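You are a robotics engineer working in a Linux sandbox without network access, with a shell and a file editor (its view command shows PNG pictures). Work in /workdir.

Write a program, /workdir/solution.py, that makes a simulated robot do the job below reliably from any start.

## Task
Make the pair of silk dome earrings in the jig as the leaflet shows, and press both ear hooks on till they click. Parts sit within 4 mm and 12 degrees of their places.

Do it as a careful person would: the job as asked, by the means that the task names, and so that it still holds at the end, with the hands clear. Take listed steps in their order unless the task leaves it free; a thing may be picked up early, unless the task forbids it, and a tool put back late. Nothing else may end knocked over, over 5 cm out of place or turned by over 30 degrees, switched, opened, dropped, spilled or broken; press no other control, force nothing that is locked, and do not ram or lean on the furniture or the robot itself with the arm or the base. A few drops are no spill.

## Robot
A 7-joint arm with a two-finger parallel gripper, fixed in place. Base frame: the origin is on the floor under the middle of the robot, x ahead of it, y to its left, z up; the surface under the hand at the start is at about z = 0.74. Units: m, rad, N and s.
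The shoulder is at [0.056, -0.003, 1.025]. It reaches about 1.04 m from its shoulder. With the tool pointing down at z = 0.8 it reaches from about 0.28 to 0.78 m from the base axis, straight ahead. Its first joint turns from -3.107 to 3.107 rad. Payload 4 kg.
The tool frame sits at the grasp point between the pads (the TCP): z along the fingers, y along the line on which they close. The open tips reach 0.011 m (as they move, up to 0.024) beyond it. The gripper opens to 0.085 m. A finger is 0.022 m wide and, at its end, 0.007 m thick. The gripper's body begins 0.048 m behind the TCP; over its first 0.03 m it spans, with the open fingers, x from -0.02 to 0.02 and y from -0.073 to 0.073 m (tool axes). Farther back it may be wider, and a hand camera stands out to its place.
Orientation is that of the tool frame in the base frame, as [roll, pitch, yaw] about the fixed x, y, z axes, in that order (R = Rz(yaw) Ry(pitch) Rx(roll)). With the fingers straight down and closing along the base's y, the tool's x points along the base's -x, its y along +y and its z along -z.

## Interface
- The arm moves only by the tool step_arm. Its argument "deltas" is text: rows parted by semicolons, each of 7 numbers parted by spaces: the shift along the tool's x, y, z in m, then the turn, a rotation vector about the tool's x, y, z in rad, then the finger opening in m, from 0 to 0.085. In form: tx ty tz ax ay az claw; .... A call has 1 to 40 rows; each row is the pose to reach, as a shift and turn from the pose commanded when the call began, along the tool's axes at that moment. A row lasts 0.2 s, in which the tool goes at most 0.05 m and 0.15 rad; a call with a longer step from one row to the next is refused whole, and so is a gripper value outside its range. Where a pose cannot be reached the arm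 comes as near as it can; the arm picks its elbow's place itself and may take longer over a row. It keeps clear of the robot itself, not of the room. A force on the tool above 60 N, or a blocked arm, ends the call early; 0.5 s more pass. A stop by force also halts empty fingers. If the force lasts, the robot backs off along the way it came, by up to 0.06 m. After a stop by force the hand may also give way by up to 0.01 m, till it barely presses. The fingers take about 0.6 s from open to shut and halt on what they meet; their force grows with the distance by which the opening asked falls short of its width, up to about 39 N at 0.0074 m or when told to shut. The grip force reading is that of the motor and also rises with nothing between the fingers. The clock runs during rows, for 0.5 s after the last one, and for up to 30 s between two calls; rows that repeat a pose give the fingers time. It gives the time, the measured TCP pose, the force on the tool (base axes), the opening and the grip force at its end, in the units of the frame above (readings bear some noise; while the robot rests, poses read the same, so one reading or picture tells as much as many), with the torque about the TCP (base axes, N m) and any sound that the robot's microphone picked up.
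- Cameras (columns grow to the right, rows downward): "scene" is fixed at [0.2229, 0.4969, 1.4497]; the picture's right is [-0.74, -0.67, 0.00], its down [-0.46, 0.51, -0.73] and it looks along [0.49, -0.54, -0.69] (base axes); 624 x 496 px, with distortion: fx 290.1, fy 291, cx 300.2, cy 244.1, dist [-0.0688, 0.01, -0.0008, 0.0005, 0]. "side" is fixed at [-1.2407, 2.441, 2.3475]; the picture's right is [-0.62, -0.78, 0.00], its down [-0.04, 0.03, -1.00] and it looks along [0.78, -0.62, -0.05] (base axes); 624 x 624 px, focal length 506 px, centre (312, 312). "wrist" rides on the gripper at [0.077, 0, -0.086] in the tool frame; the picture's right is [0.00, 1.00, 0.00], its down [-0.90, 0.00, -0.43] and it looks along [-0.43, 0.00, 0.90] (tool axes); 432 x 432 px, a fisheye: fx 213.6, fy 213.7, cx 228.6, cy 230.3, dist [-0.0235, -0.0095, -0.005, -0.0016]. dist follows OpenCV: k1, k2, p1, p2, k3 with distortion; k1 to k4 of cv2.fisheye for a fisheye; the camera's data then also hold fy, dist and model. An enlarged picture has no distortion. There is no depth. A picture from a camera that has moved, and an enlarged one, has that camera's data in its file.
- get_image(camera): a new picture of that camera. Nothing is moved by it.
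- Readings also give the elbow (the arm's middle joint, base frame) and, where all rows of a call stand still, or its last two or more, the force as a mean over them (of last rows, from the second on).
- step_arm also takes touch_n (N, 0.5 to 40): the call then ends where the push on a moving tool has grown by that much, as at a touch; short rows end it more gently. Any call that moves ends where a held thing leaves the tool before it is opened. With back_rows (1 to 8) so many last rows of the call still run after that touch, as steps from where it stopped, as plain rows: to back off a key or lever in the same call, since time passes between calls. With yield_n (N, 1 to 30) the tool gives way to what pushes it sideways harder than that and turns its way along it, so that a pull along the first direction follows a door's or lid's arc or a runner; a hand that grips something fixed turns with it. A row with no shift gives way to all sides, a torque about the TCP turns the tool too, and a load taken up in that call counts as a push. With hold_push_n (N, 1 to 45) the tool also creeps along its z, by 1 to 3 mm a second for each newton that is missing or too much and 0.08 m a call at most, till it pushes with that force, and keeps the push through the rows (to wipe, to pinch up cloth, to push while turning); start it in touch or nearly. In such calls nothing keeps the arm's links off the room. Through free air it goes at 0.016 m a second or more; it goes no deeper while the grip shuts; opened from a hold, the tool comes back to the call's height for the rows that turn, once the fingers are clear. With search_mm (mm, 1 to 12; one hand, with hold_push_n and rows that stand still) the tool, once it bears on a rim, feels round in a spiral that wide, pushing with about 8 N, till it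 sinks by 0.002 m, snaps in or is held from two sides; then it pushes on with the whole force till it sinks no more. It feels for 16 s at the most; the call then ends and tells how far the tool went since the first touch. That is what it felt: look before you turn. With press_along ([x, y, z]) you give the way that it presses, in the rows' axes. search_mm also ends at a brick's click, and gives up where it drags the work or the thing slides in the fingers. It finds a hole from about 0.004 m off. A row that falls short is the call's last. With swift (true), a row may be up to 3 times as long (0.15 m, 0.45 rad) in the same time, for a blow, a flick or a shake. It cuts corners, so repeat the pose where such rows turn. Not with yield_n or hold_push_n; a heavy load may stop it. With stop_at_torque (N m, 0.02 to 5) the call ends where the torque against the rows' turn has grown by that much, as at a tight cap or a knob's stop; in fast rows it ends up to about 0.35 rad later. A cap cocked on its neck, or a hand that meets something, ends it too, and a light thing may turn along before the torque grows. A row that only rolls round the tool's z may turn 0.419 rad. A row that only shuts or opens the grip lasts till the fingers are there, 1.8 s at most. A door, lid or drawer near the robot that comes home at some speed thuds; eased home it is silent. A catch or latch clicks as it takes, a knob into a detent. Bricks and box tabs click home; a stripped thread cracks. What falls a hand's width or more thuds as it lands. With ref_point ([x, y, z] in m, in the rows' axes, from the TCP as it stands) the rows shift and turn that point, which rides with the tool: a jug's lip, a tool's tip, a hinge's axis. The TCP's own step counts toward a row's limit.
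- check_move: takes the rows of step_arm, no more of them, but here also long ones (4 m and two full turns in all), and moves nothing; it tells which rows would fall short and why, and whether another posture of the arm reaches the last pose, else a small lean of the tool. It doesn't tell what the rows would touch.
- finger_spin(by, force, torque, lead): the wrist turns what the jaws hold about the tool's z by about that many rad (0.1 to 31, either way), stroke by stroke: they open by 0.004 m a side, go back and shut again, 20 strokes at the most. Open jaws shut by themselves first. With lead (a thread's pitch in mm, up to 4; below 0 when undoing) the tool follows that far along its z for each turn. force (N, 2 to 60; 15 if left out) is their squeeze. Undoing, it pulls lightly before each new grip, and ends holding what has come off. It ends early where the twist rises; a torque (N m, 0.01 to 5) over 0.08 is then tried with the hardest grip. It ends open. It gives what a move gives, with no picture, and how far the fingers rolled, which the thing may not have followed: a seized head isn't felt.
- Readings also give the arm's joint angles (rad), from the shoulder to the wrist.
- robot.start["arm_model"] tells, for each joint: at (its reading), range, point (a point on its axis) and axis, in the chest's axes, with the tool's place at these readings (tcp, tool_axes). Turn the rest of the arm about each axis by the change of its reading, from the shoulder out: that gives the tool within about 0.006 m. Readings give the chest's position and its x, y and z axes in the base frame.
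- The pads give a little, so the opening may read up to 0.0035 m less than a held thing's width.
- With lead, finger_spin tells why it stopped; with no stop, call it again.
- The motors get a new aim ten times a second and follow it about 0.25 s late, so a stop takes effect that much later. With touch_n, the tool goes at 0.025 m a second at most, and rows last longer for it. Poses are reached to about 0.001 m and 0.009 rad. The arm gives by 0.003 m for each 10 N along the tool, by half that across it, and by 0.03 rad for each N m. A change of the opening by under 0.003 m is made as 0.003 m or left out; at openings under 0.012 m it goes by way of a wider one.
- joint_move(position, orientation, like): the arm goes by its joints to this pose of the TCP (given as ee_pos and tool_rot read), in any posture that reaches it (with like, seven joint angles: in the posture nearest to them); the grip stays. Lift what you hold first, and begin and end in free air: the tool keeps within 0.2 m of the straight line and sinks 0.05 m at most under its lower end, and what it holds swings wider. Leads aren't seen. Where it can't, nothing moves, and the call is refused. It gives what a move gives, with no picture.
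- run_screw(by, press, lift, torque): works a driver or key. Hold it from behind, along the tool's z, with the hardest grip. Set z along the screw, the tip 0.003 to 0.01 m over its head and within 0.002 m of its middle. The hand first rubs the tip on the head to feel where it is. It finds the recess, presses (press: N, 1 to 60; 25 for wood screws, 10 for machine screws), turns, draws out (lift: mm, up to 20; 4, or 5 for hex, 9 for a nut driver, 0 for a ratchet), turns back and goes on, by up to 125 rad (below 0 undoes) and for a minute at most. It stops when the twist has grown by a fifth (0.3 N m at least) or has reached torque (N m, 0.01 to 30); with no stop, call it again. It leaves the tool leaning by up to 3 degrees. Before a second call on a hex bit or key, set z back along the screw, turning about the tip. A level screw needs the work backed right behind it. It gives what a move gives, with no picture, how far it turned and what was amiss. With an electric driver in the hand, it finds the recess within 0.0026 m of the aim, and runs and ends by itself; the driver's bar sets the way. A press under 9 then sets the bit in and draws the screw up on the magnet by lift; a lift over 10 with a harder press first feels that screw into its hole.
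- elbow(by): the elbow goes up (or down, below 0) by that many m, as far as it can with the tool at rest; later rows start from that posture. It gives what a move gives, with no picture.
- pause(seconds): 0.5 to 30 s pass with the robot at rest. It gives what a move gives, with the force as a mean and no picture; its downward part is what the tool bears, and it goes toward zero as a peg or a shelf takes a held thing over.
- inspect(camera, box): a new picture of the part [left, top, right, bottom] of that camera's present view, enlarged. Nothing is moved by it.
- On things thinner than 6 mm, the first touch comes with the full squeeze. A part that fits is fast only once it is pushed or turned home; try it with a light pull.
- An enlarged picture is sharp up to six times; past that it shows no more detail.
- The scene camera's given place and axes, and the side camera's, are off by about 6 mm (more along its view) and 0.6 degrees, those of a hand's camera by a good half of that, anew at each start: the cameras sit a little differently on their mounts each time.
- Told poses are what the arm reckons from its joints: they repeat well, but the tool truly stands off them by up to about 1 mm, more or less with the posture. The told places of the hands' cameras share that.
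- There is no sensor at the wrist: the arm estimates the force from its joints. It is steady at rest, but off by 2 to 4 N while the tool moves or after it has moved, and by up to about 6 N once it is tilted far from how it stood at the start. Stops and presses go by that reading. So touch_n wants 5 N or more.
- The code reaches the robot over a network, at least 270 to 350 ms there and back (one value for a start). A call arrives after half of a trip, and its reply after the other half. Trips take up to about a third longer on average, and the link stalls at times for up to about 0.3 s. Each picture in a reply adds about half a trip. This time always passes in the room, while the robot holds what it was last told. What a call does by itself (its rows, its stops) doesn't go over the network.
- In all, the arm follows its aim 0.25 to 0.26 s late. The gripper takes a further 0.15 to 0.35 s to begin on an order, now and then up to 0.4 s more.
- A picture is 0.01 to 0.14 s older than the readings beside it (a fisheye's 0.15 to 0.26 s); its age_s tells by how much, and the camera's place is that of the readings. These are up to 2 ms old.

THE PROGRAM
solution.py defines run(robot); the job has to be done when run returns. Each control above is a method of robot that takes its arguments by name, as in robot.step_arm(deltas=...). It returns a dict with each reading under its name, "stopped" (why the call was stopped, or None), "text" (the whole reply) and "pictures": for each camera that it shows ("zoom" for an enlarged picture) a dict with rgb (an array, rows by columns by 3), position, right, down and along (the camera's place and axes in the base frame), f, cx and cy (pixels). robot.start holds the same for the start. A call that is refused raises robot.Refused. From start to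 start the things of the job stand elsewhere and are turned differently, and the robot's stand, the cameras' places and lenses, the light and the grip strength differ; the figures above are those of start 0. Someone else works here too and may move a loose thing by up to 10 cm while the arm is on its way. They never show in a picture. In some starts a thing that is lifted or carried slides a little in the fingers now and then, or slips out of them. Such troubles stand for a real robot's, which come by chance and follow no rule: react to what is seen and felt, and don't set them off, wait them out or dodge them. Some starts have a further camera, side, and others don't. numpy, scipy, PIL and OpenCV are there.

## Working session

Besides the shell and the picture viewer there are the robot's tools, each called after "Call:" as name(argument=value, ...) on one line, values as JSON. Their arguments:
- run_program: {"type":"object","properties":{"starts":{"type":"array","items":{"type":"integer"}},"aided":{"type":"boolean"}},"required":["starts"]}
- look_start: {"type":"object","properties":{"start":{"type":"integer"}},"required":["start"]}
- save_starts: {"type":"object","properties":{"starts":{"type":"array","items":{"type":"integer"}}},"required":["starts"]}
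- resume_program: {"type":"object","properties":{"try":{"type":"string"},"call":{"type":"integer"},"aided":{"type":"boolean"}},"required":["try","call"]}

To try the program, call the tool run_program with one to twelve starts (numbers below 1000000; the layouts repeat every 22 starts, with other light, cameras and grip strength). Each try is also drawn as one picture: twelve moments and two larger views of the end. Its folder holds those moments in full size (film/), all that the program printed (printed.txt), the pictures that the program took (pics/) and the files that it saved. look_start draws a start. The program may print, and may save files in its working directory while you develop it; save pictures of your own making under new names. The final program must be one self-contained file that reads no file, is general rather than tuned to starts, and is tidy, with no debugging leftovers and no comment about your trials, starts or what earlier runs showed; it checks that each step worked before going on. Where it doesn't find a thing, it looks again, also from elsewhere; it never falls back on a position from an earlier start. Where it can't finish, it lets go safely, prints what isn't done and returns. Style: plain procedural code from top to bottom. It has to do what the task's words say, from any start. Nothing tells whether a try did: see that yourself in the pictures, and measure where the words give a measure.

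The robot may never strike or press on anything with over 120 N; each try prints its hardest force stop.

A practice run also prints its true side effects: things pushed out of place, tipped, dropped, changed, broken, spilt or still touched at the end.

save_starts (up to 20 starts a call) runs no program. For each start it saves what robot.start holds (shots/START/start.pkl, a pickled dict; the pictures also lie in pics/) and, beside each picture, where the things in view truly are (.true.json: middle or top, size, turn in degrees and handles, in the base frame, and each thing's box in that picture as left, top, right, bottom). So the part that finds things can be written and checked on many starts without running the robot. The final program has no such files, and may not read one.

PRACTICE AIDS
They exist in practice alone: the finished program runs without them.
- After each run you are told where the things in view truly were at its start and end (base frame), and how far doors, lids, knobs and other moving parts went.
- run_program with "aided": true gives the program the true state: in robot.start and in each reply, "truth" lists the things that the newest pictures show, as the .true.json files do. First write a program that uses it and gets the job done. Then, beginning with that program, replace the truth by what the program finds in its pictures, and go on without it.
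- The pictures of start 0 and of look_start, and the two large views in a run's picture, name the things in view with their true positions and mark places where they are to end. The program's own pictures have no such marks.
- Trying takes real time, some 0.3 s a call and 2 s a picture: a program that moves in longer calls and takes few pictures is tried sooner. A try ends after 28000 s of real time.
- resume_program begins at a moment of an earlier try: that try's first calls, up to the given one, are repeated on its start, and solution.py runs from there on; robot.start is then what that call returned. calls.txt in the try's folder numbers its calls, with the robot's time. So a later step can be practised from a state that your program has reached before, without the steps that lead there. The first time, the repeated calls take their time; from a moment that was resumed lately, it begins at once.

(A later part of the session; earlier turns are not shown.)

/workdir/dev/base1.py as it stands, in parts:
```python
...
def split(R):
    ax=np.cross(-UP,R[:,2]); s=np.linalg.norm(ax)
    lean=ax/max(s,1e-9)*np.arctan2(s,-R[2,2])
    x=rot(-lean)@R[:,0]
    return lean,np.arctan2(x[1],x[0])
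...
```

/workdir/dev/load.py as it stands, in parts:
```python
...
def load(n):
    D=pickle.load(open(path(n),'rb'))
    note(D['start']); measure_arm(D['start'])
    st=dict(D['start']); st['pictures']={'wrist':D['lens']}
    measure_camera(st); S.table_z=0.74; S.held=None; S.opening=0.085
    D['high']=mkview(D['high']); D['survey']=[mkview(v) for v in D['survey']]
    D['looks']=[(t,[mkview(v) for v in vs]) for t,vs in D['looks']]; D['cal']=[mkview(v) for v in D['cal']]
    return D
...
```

Call:
run_program(starts=[48271,130363,271828,314159,402117,555013,618034,707107,777779,866025,912345,999331], aided=false)

```text
start 48271: the program ran to its end; ended at 876 s after 463 calls; force stops 0; side effects: none; picture: runs/038_start48271/film.png
truly, at the start (base frame, m): earring jig middle [0.556, -0.033, 0.761], turned -126.0 degrees; pearl drop pin middle [0.6, 0.11, 0.783], turned -90.0 degrees; silk dome middle [0.744, 0.189, 0.761], turned -85.0 degrees; stone spacer middle [0.827, 0.17, 0.744], turned -70.0 degrees; silk bead middle [0.795, 0.189, 0.758], turned -172.0 degrees; pearl drop pin middle [0.6, -0.16, 0.783], turned -90.0 degrees; silk dome middle [0.71, -0.015, 0.761], turned -113.0 degrees; stone spacer middle [0.662, 0.065, 0.755], turned -76.0 degrees; silk bead middle [0.739, -0.091, 0.758], turned 163.0 degrees; ear hook middle [0.78, 0.059, 0.757], turned 105.0 degrees; ear hook middle [0.791, -0.05, 0.757], turned 60.0 degrees; earring board middle [0.685, -0.025, 0.749], turned -90.0 degrees
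truly, at the end (base frame, m): earring jig middle [0.466, -0.026, 0.751], turned -90.0 degrees; silk dome middle [0.466, 0.014, 0.775], turned -103.0 degrees; stone spacer middle [0.466, 0.014, 0.789], turned -29.0 degrees; silk bead middle [0.466, 0.014, 0.8], turned 163.0 degrees; silk dome middle [0.466, -0.066, 0.775], turned -109.0 degrees; silk bead middle [0.466, -0.066, 0.8], turned 145.0 degrees; ear hook middle [0.466, -0.067, 0.822], turned -89.0 degrees; ear hook middle [0.466, 0.013, 0.822], turned -89.0 degrees; earring board middle [0.685, -0.025, 0.749], turned -90.0 degrees

start 130363: the program ran to its end; ended at 1023 s after 573 calls; force stops 0; side effects: none; picture: runs/038_start130363/film.png
truly, at the start (base frame, m): earring jig middle [0.544, 0.113, 0.762], turned 105.0 degrees; pearl drop pin middle [0.5, 0.21, 0.783], turned -90.0 degrees; silk dome middle [0.566, -0.097, 0.761], turned -70.0 degrees; stone spacer middle [0.658, 0.29, 0.755], turned -89.0 degrees; silk bead middle [0.732, 0.219, 0.747], turned 21.0 degrees; pearl drop pin middle [0.5, -0.06, 0.783], turned -90.0 degrees; silk dome middle [0.667, 0.138, 0.761], turned 133.0 degrees; earring board middle [0.585, 0.075, 0.749], turned -90.0 degrees
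truly, at the end (base frame, m): earring jig middle [0.544, 0.113, 0.762], turned 105.0 degrees; silk dome middle [0.554, 0.075, 0.786], turned -79.0 degrees; stone spacer middle [0.554, 0.075, 0.8], turned -108.0 degrees; silk bead middle [0.534, 0.152, 0.811], turned -7.0 degrees; silk dome middle [0.533, 0.152, 0.786], turned 117.0 degrees; stone spacer middle [0.533, 0.152, 0.8], turned 150.0 degrees; silk bead middle [0.554, 0.075, 0.811], turned -168.0 degrees; ear hook middle [0.554, 0.074, 0.833], turned -76.0 degrees; ear hook middle [0.534, 0.151, 0.833], turned -73.0 degrees; earring board middle [0.585, 0.075, 0.749], turned -90.0 degrees; earring leaflet middle [0.863, 0.064, 0.873], turned -91.0 degrees

start 271828: the program ran to its end; ended at 878 s after 457 calls; force stops 0; side effects: none; picture: runs/038_start271828/film.png
truly, at the start (base frame, m): earring jig middle [0.545, 0.067, 0.762], turned 10.0 degrees; pearl drop pin middle [0.55, 0.21, 0.783], turned -90.0 degrees; silk dome middle [0.713, 0.16, 0.761], turned 127.0 degrees; silk bead middle [0.749, 0.267, 0.758], turned 126.0 degrees; pearl drop pin middle [0.55, -0.06, 0.783], turned -90.0 degrees; silk dome middle [0.693, 0.065, 0.761], turned 96.0 degrees; silk bead middle [0.612, -0.076, 0.758], turned 106.0 degrees; ear hook middle [0.77, 0.162, 0.746], turned -5.0 degrees; ear hook middle [0.613, 0.194, 0.759], turned -78.0 degrees; earring board middle [0.635, 0.075, 0.749], turned -90.0 degrees
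truly, at the end (base frame, m): earring jig middle [0.416, 0.074, 0.751], turned 90.0 degrees; silk dome middle [0.416, 0.113, 0.775], turned 147.0 degrees; silk bead middle [0.416, 0.113, 0.8], turned 100.0 degrees; silk dome middle [0.416, 0.034, 0.775], turned 80.0 degrees; stone spacer middle [0.415, 0.114, 0.789], turned -125.0 degrees; silk bead middle [0.417, 0.033, 0.8], turned 157.0 degrees; ear hook middle [0.416, 0.112, 0.822], turned -91.0 degrees; ear hook middle [0.416, 0.032, 0.822], turned -89.0 degrees; earring board middle [0.635, 0.075, 0.749], turned -90.0 degrees

start 314159: the program ran to its end; ended at 784 s after 417 calls; force stops 0; side effects: none; picture: runs/038_start314159/film.png
truly, at the start (base frame, m): earring jig middle [0.545, -0.075, 0.762], turned -90.0 degrees; pearl drop pin middle [0.5, 0.06, 0.783], turned -90.0 degrees; silk dome middle [0.658, 0.05, 0.761], turned 135.0 degrees; silk bead middle [0.69, -0.054, 0.758], turned -4.0 degrees; pearl drop pin middle [0.5, -0.21, 0.783], turned -90.0 degrees; silk dome middle [0.664, -0.288, 0.761], turned 82.0 degrees; stone spacer middle [0.632, -0.168, 0.755], turned 41.0 degrees; silk bead middle [0.645, -0.203, 0.758], turned -139.0 degrees; ear hook middle [0.672, -0.131, 0.757], turned -132.0 degrees; earring board middle [0.585, -0.075, 0.749], turned -90.0 degrees
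truly, at the end (base frame, m): earring jig middle [0.545, -0.075, 0.762], turned -90.0 degrees; silk dome middle [0.545, -0.035, 0.786], turned 146.0 degrees; silk bead middle [0.545, -0.035, 0.811], turned 29.0 degrees; silk dome middle [0.545, -0.115, 0.786], turned 80.0 degrees; stone spacer middle [0.544, -0.035, 0.8], turned 128.0 degrees; silk bead middle [0.544, -0.115, 0.811], turned -148.0 degrees; ear hook middle [0.545, -0.036, 0.833], turned -90.0 degrees; ear hook middle [0.545, -0.116, 0.833], turned -91.0 degrees; earring board middle [0.585, -0.075, 0.749], turned -90.0 degrees; earring leaflet middle [0.838, -0.07, 0.873], turned -89.0 degrees

start 402117: the program ran to its end; ended at 914 s after 499 calls; force stops 0; side effects: none; picture: runs/038_start402117/film.png
truly, at the start (base frame, m): earring jig middle [0.523, -0.005, 0.762], turned -179.0 degrees; pearl drop pin middle [0.55, 0.16, 0.783], turned -90.0 degrees; silk dome middle [0.725, -0.076, 0.761], turned 9.0 degrees; silk bead middle [0.615, 0.186, 0.758], turned 8.0 degrees; pearl drop pin middle [0.55, -0.11, 0.783], turned -90.0 degrees; silk dome middle [0.644, 0.104, 0.761], turned -130.0 degrees; silk bead middle [0.709, -0.134, 0.758], turned -42.0 degrees; ear hook middle [0.676, 0.009, 0.757], turned 163.0 degrees; earring board middle [0.635, 0.025, 0.749], turned -90.0 degrees
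truly, at the end (base frame, m): earring jig middle [0.415, -0.015, 0.751], turned -90.0 degrees; silk dome middle [0.415, 0.025, 0.775], turned 30.0 degrees; stone spacer middle [0.415, 0.025, 0.789], turned -160.0 degrees; silk bead middle [0.415, -0.054, 0.8], turned -23.0 degrees; silk dome middle [0.415, -0.055, 0.775], turned -142.0 degrees; silk bead middle [0.415, 0.025, 0.8], turned -33.0 degrees; ear hook middle [0.415, -0.056, 0.822], turned -91.0 degrees; ear hook middle [0.415, 0.024, 0.822], turned -91.0 degrees; earring board middle [0.635, 0.025, 0.749], turned -90.0 degrees

start 555013: the program ran to its end; ended at 829 s after 432 calls; force stops 0; side effects: none; picture: runs/038_start555013/film.png
truly, at the start (base frame, m): earring jig middle [0.532, -0.017, 0.762], turned 101.0 degrees; pearl drop pin middle [0.5, 0.11, 0.783], turned -90.0 degrees; silk dome middle [0.585, 0.11, 0.761], turned -120.0 degrees; stone spacer middle [0.681, -0.057, 0.755], turned 102.0 degrees; silk bead middle [0.69, 0.137, 0.758], turned 24.0 degrees; pearl drop pin middle [0.5, -0.16, 0.783], turned -90.0 degrees; silk dome middle [0.556, -0.21, 0.761], turned 19.0 degrees; stone spacer middle [0.648, 0.057, 0.755], turned 42.0 degrees; silk bead middle [0.689, -0.104, 0.758], turned -12.0 degrees; ear hook middle [0.719, 0.174, 0.754], turned -102.0 degrees; ear hook middle [0.695, -0.206, 0.757], turned 37.0 degrees; earring board middle [0.585, -0.025, 0.749], turned -90.0 degrees
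truly, at the end (base frame, m): earring jig middle [0.532, -0.017, 0.762], turned 101.0 degrees; silk dome middle [0.525, 0.022, 0.786], turned -126.0 degrees; stone spacer middle [0.524, 0.022, 0.8], turned 101.0 degrees; silk bead middle [0.524, 0.022, 0.811], turned -3.0 degrees; silk dome middle [0.539, -0.056, 0.786], turned 15.0 degrees; silk bead middle [0.54, -0.056, 0.811], turned -20.0 degrees; ear hook middle [0.525, 0.021, 0.833], turned -80.0 degrees; ear hook middle [0.539, -0.057, 0.833], turned -79.0 degrees; earring board middle [0.585, -0.025, 0.749], turned -90.0 degrees; earring leaflet middle [0.85, -0.054, 0.873], turned -85.0 degrees

start 618034: the program ran to its end; ended at 849 s after 435 calls; force stops 0; side effects: none; picture: runs/038_start618034/film.png
truly, at the start (base frame, m): earring jig middle [0.719, -0.293, 0.76], turned -2.0 degrees; pearl drop pin middle [0.55, 0.11, 0.783], turned -90.0 degrees; silk dome middle [0.7, -0.181, 0.761], turned 167.0 degrees; silk bead middle [0.685, 0.029, 0.758], turned 32.0 degrees; pearl drop pin middle [0.55, -0.16, 0.783], turned -90.0 degrees; silk dome middle [0.665, -0.096, 0.761], turned -76.0 degrees; stone spacer middle [0.722, -0.232, 0.755], turned 169.0 degrees; silk bead middle [0.739, -0.035, 0.758], turned 103.0 degrees; ear hook middle [0.672, -0.049, 0.757], turned -111.0 degrees; ear hook middle [0.733, -0.099, 0.757], turned -78.0 degrees; earring board middle [0.635, -0.025, 0.749], turned -90.0 degrees
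truly, at the end (base frame, m): earring jig middle [0.416, -0.103, 0.751], turned 90.0 degrees; silk dome middle [0.416, -0.063, 0.775], turned 179.0 degrees; stone spacer middle [0.416, -0.063, 0.789], turned 53.0 degrees; silk bead middle [0.415, -0.143, 0.8], turned 24.0 degrees; silk dome middle [0.415, -0.142, 0.775], turned -126.0 degrees; silk bead middle [0.416, -0.063, 0.8], turned 134.0 degrees; ear hook middle [0.415, -0.144, 0.822], turned -90.0 degrees; ear hook middle [0.416, -0.064, 0.822], turned -89.0 degrees; earring board middle [0.635, -0.025, 0.749], turned -90.0 degrees

start 707107: the program ran to its end; ended at 825 s after 434 calls; force stops 0; side effects: none; picture: runs/038_start707107/film.png
truly, at the start (base frame, m): earring jig middle [0.537, -0.103, 0.762], turned 50.0 degrees; pearl drop pin middle [0.55, 0.06, 0.783], turned -90.0 degrees; silk dome middle [0.732, 0.001, 0.761], turned -119.0 degrees; stone spacer middle [0.612, 0.045, 0.755], turned -3.0 degrees; silk bead middle [0.729, -0.079, 0.758], turned -103.0 degrees; pearl drop pin middle [0.55, -0.21, 0.783], turned -90.0 degrees; silk dome middle [0.674, -0.292, 0.761], turned -55.0 degrees; stone spacer middle [0.636, -0.11, 0.755], turned -44.0 degrees; silk bead middle [0.743, -0.201, 0.758], turned 129.0 degrees; ear hook middle [0.736, 0.101, 0.757], turned 74.0 degrees; ear hook middle [0.68, -0.096, 0.757], turned -29.0 degrees; earring board middle [0.635, -0.075, 0.749], turned -90.0 degrees
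truly, at the end (base frame, m): earring jig middle [0.417, -0.093, 0.751], turned 90.0 degrees; silk dome middle [0.417, -0.054, 0.775], turned -111.0 degrees; silk bead middle [0.417, -0.134, 0.8], turned -110.0 degrees; silk dome middle [0.417, -0.134, 0.775], turned -54.0 degrees; stone spacer middle [0.417, -0.053, 0.789], turned -17.0 degrees; silk bead middle [0.416, -0.054, 0.8], turned 129.0 degrees; ear hook middle [0.417, -0.055, 0.822], turned -91.0 degrees; ear hook middle [0.417, -0.135, 0.822], turned -91.0 degrees; earring board middle [0.635, -0.075, 0.749], turned -90.0 degrees

start 777779: the program ran to its end; ended at 777 s after 402 calls; force stops 0; side effects: none; picture: runs/038_start777779/film.png
truly, at the start (base frame, m): earring jig middle [0.544, 0.113, 0.762], turned 105.0 degrees; pearl drop pin middle [0.5, 0.21, 0.783], turned -90.0 degrees; silk dome middle [0.566, -0.097, 0.761], turned -70.0 degrees; stone spacer middle [0.658, 0.29, 0.755], turned -89.0 degrees; silk bead middle [0.732, 0.219, 0.747], turned 21.0 degrees; pearl drop pin middle [0.5, -0.06, 0.783], turned -90.0 degrees; silk dome middle [0.667, 0.138, 0.761], turned 133.0 degrees; silk bead middle [0.618, -0.015, 0.758], turned -158.0 degrees; ear hook middle [0.62, 0.083, 0.757], turned 151.0 degrees; earring board middle [0.585, 0.075, 0.749], turned -90.0 degrees
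truly, at the end (base frame, m): earring jig middle [0.544, 0.113, 0.762], turned 105.0 degrees; silk dome middle [0.554, 0.075, 0.786], turned -68.0 degrees; stone spacer middle [0.555, 0.075, 0.8], turned -91.0 degrees; silk bead middle [0.534, 0.152, 0.811], turned -3.0 degrees; silk dome middle [0.533, 0.152, 0.786], turned 120.0 degrees; stone spacer middle [0.533, 0.152, 0.8], turned 118.0 degrees; silk bead middle [0.555, 0.075, 0.811], turned -159.0 degrees; ear hook middle [0.555, 0.074, 0.833], turned -76.0 degrees; ear hook middle [0.534, 0.15, 0.833], turned -74.0 degrees; earring board middle [0.585, 0.075, 0.749], turned -90.0 degrees; earring leaflet middle [0.863, 0.064, 0.873], turned -91.0 degrees

start 866025: the program ran to its end; ended at 959 s after 502 calls; force stops 0; side effects: none; picture: runs/038_start866025/film.png
truly, at the start (base frame, m): earring jig middle [0.514, 0.01, 0.762], turned 163.0 degrees; pearl drop pin middle [0.55, 0.11, 0.783], turned -90.0 degrees; silk dome middle [0.745, -0.032, 0.761], turned -47.0 degrees; stone spacer middle [0.65, 0.054, 0.755], turned 30.0 degrees; silk bead middle [0.71, 0.123, 0.758], turned -1.0 degrees; pearl drop pin middle [0.55, -0.16, 0.783], turned -90.0 degrees; silk dome middle [0.669, -0.189, 0.761], turned 56.0 degrees; silk bead middle [0.743, -0.109, 0.758], turned -119.0 degrees; ear hook middle [0.728, 0.177, 0.757], turned -150.0 degrees; ear hook middle [0.775, 0.029, 0.748], turned 174.0 degrees
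truly, at the end (base frame, m): earring jig middle [0.416, 0.015, 0.751], turned 90.0 degrees; silk dome middle [0.416, 0.055, 0.775], turned -43.0 degrees; stone spacer middle [0.416, -0.025, 0.789], turned 19.0 degrees; silk bead middle [0.416, -0.026, 0.8], turned -24.0 degrees; silk dome middle [0.416, -0.025, 0.775], turned -16.0 degrees; stone spacer middle [0.416, 0.054, 0.789], turned -88.0 degrees; silk bead middle [0.417, 0.055, 0.8], turned -108.0 degrees; ear hook middle [0.416, -0.027, 0.822], turned -91.0 degrees; ear hook middle [0.416, 0.054, 0.822], turned -90.0 degrees; earring board middle [0.635, -0.025, 0.749], turned -90.0 degrees

start 912345: the program ran to its end; ended at 792 s after 429 calls; force stops 0; side effects: none; picture: runs/038_start912345/film.png
truly, at the start (base frame, m): earring jig middle [0.537, -0.103, 0.762], turned 50.0 degrees; pearl drop pin middle [0.55, 0.06, 0.783], turned -90.0 degrees; silk dome middle [0.732, 0.001, 0.761], turned -119.0 degrees; silk bead middle [0.729, -0.079, 0.758], turned -103.0 degrees; pearl drop pin middle [0.55, -0.21, 0.783], turned -90.0 degrees; silk dome middle [0.674, -0.292, 0.761], turned -56.0 degrees; silk bead middle [0.743, -0.201, 0.758], turned 129.0 degrees; ear hook middle [0.736, 0.101, 0.757], turned 74.0 degrees; earring board middle [0.635, -0.075, 0.749], turned -90.0 degrees
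truly, at the end (base frame, m): earring jig middle [0.417, -0.094, 0.751], turned 90.0 degrees; silk dome middle [0.417, -0.054, 0.775], turned -115.0 degrees; silk bead middle [0.418, -0.134, 0.8], turned -101.0 degrees; silk dome middle [0.417, -0.134, 0.775], turned -47.0 degrees; stone spacer middle [0.417, -0.054, 0.789], turned -27.0 degrees; silk bead middle [0.417, -0.054, 0.8], turned 130.0 degrees; ear hook middle [0.417, -0.055, 0.822], turned -91.0 degrees; ear hook middle [0.417, -0.135, 0.822], turned -90.0 degrees; earring board middle [0.635, -0.075, 0.749], turned -90.0 degrees

start 999331: the program ran to its end; ended at 879 s after 462 calls; force stops 0; side effects: none; picture: runs/038_start999331/film.png
truly, at the start (base frame, m): earring jig middle [0.556, -0.033, 0.761], turned -126.0 degrees; pearl drop pin middle [0.6, 0.11, 0.783], turned -90.0 degrees; silk dome middle [0.744, 0.189, 0.761], turned -85.0 degrees; stone spacer middle [0.827, 0.17, 0.744], turned -70.0 degrees; silk bead middle [0.795, 0.189, 0.758], turned -172.0 degrees; pearl drop pin middle [0.6, -0.16, 0.783], turned -90.0 degrees; silk dome middle [0.71, -0.015, 0.761], turned -113.0 degrees; stone spacer middle [0.662, 0.065, 0.755], turned -76.0 degrees; silk bead middle [0.739, -0.091, 0.758], turned 163.0 degrees; ear hook middle [0.78, 0.059, 0.757], turned 105.0 degrees; ear hook middle [0.791, -0.05, 0.757], turned 60.0 degrees; earring board middle [0.685, -0.025, 0.749], turned -90.0 degrees
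truly, at the end (base frame, m): earring jig middle [0.466, -0.025, 0.751], turned -90.0 degrees; silk dome middle [0.466, 0.015, 0.775], turned -82.0 degrees; stone spacer middle [0.466, 0.015, 0.789], turned -27.0 degrees; silk bead middle [0.466, 0.015, 0.8], turned 163.0 degrees; silk dome middle [0.466, -0.065, 0.775], turned -117.0 degrees; silk bead middle [0.465, -0.065, 0.8], turned 140.0 degrees; ear hook middle [0.466, -0.066, 0.822], turned -91.0 degrees; ear hook middle [0.466, 0.014, 0.822], turned -91.0 degrees; earring board middle [0.685, -0.025, 0.749], turned -90.0 degrees
```

```bash
cd /workdir; cat runs/038_*/printed.txt; cat > /tmp/sb.py <<'E'
import glob,sys,json,numpy as np
from PIL import Image, ImageDraw
runs=sorted(glob.glob('/workdir/runs/038_*'))
num=lambda f:int(f.split('/')[-1].split('_')[0])
def tile(f,s,size):
    im=Image.open(f).convert('RGB').resize((size,size),Image.LANCZOS); ImageDraw.Draw(im).text((2,2),f'{s}:{num(f)}',fill=(255,0,255)); return im
def aim(f):
    j=json.load(open(f[:-4]+'.json')); p=np.array(j['position']); w,h=Image.open(f).size
    a=np.array(j['along'])*j['f']+np.array(j['right'])*(w/2-j['cx'])+np.array(j['down'])*(h/2-j['cy'])
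    return (p+a*(0.81-p[2])/a[2])[:2]
ev=[]; W=Image.new('RGB',(8*165,3*165)); i=0
for r in runs:
    s=r.split('start')[-1]
    w=sorted(num(f) for f in glob.glob(r+'/pics/*_wrist.png'))
    firsts=[b for a,b in zip(w,w[1:-1]) if b-a>6]
    print(s,len(w),firsts); ev+=[(r,s,n) for n in firsts]
    fs=sorted(glob.glob(r+'/pics/*_zoom.png'),key=num); a0=aim(fs[-1])
    other=next(f for f in fs[::-1] if 0.065<np.linalg.norm(aim(f)-a0)<0.095)
    for f in (other,fs[-1]): W.paste(tile(f,s,165),(i%8*165,i//8*165)); i+=1
W.save('/tmp/a.png')
size=150; cols=9
W=Image.new('RGB',(cols*size,max(len(ev),1)*size))
for row,(r,s,n) in enumerate(ev):
    fs=sorted(glob.glob(r+'/pics/*_zoom.png'),key=num)
    fs=[f for f in fs if num(f)<n][-7:]+[f for f in fs if num(f)>n][:2]
    for k,f in enumerate(fs): W.paste(tile(f,s,size),(k*size,row*size))
W.save('/tmp/b.png')
E
python3 /tmp/sb.py
```

```text
130363 40 [90, 132, 174, 181, 194, 238]
271828 9 []
314159 9 []
402117 23 [146, 181]
48271 9 []
555013 9 []
618034 9 []
707107 9 []
777779 9 []
866025 23 [180, 212]
912345 9 []
999331 9 []
```

View /tmp/a.png

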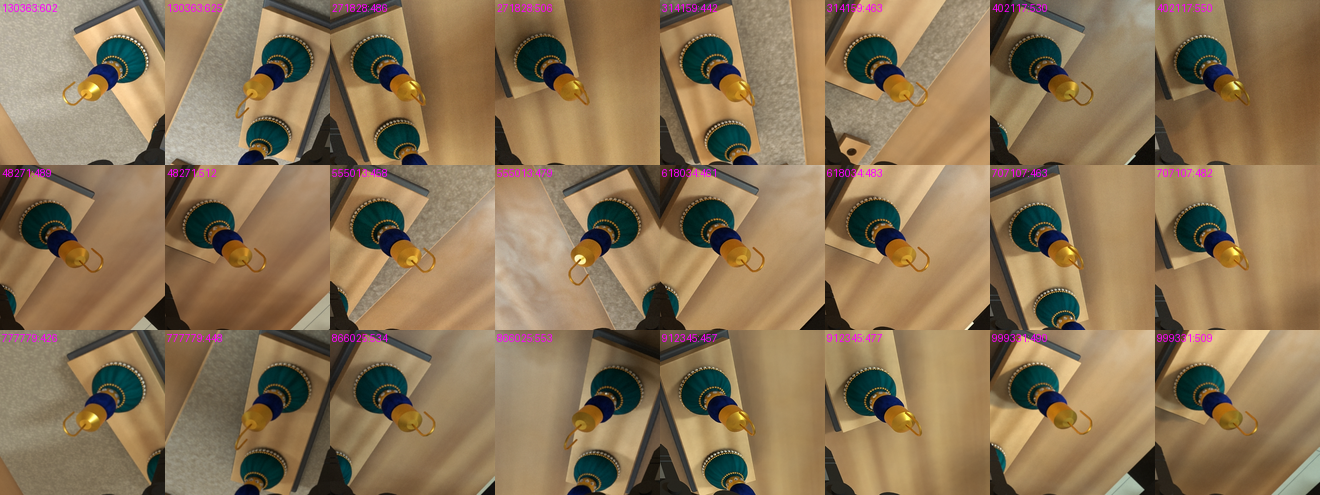

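View /tmp/b.png

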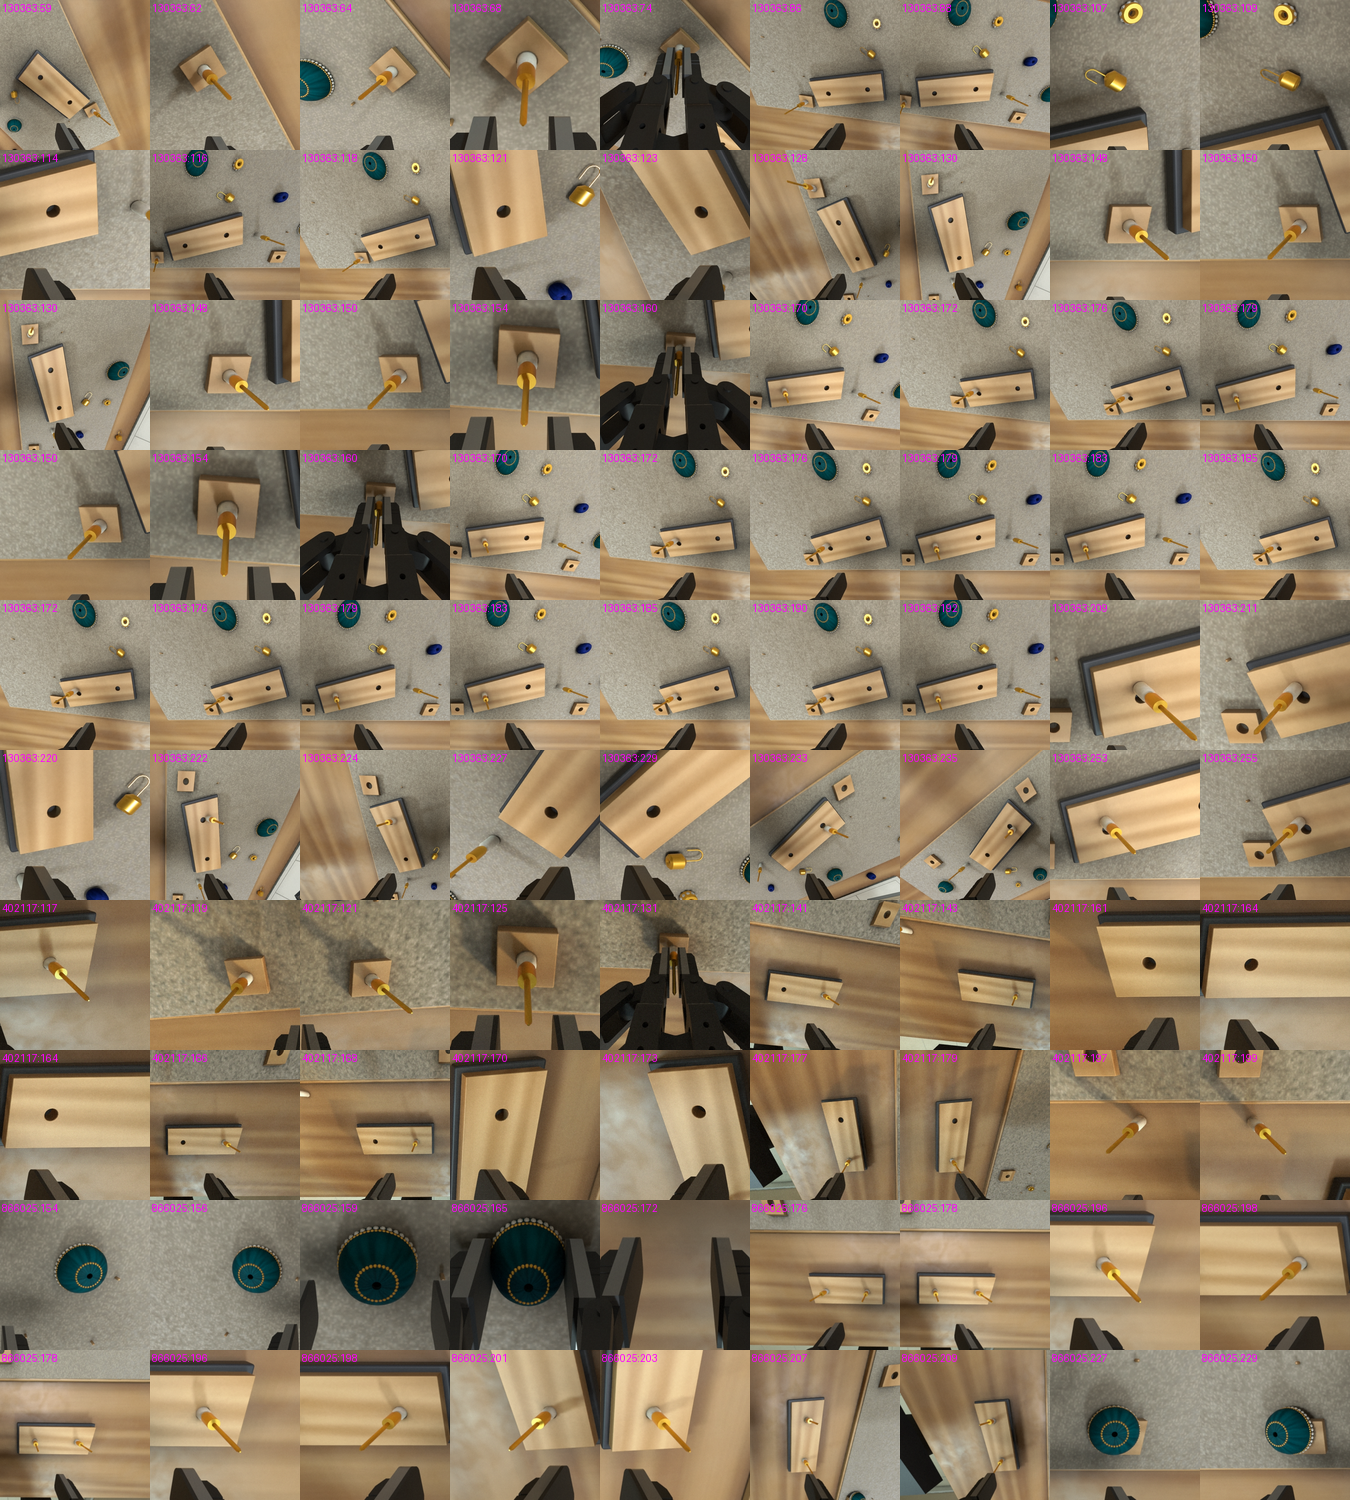

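```bash
cd /workdir; for r in runs/036_start1000 runs/037_start1021 runs/038_start999331; do cmp solution.py $r/solution.py && echo "same as $r"; done; grep -nE "open\(|pickle|truth|np\.load|imread|imwrite|print\(" solution.py; sed -n 274,292p runs/037_start1016/calls.txt | tr '\n' ';'
```

```text
same as runs/036_start1000
same as runs/037_start1021
same as runs/038_start999331
1928:            print(f"Not done: neither earring is begun, because {reason}.")
1943:            print(f"Not done: earring {station.hole + 1} still lacks the {step} ({station.reason}).")
274 516.3 s step_arm;275 517.7 s step_arm;276 519.9 s step_arm;277 522.1 s step_arm;278 522.4 s inspect;279 524.9 s step_arm;280 525.2 s inspect;281 528.5 s step_arm;282 528.8 s get_image;283 531.2 s step_arm;284 531.6 s get_image;285 534.1 s step_arm;286 534.4 s get_image;287 536.8 s step_arm;288 537.1 s get_image;289 539.6 s step_arm;290 540.0 s get_image;291 542.4 s step_arm;292 542.7 s get_image;
```

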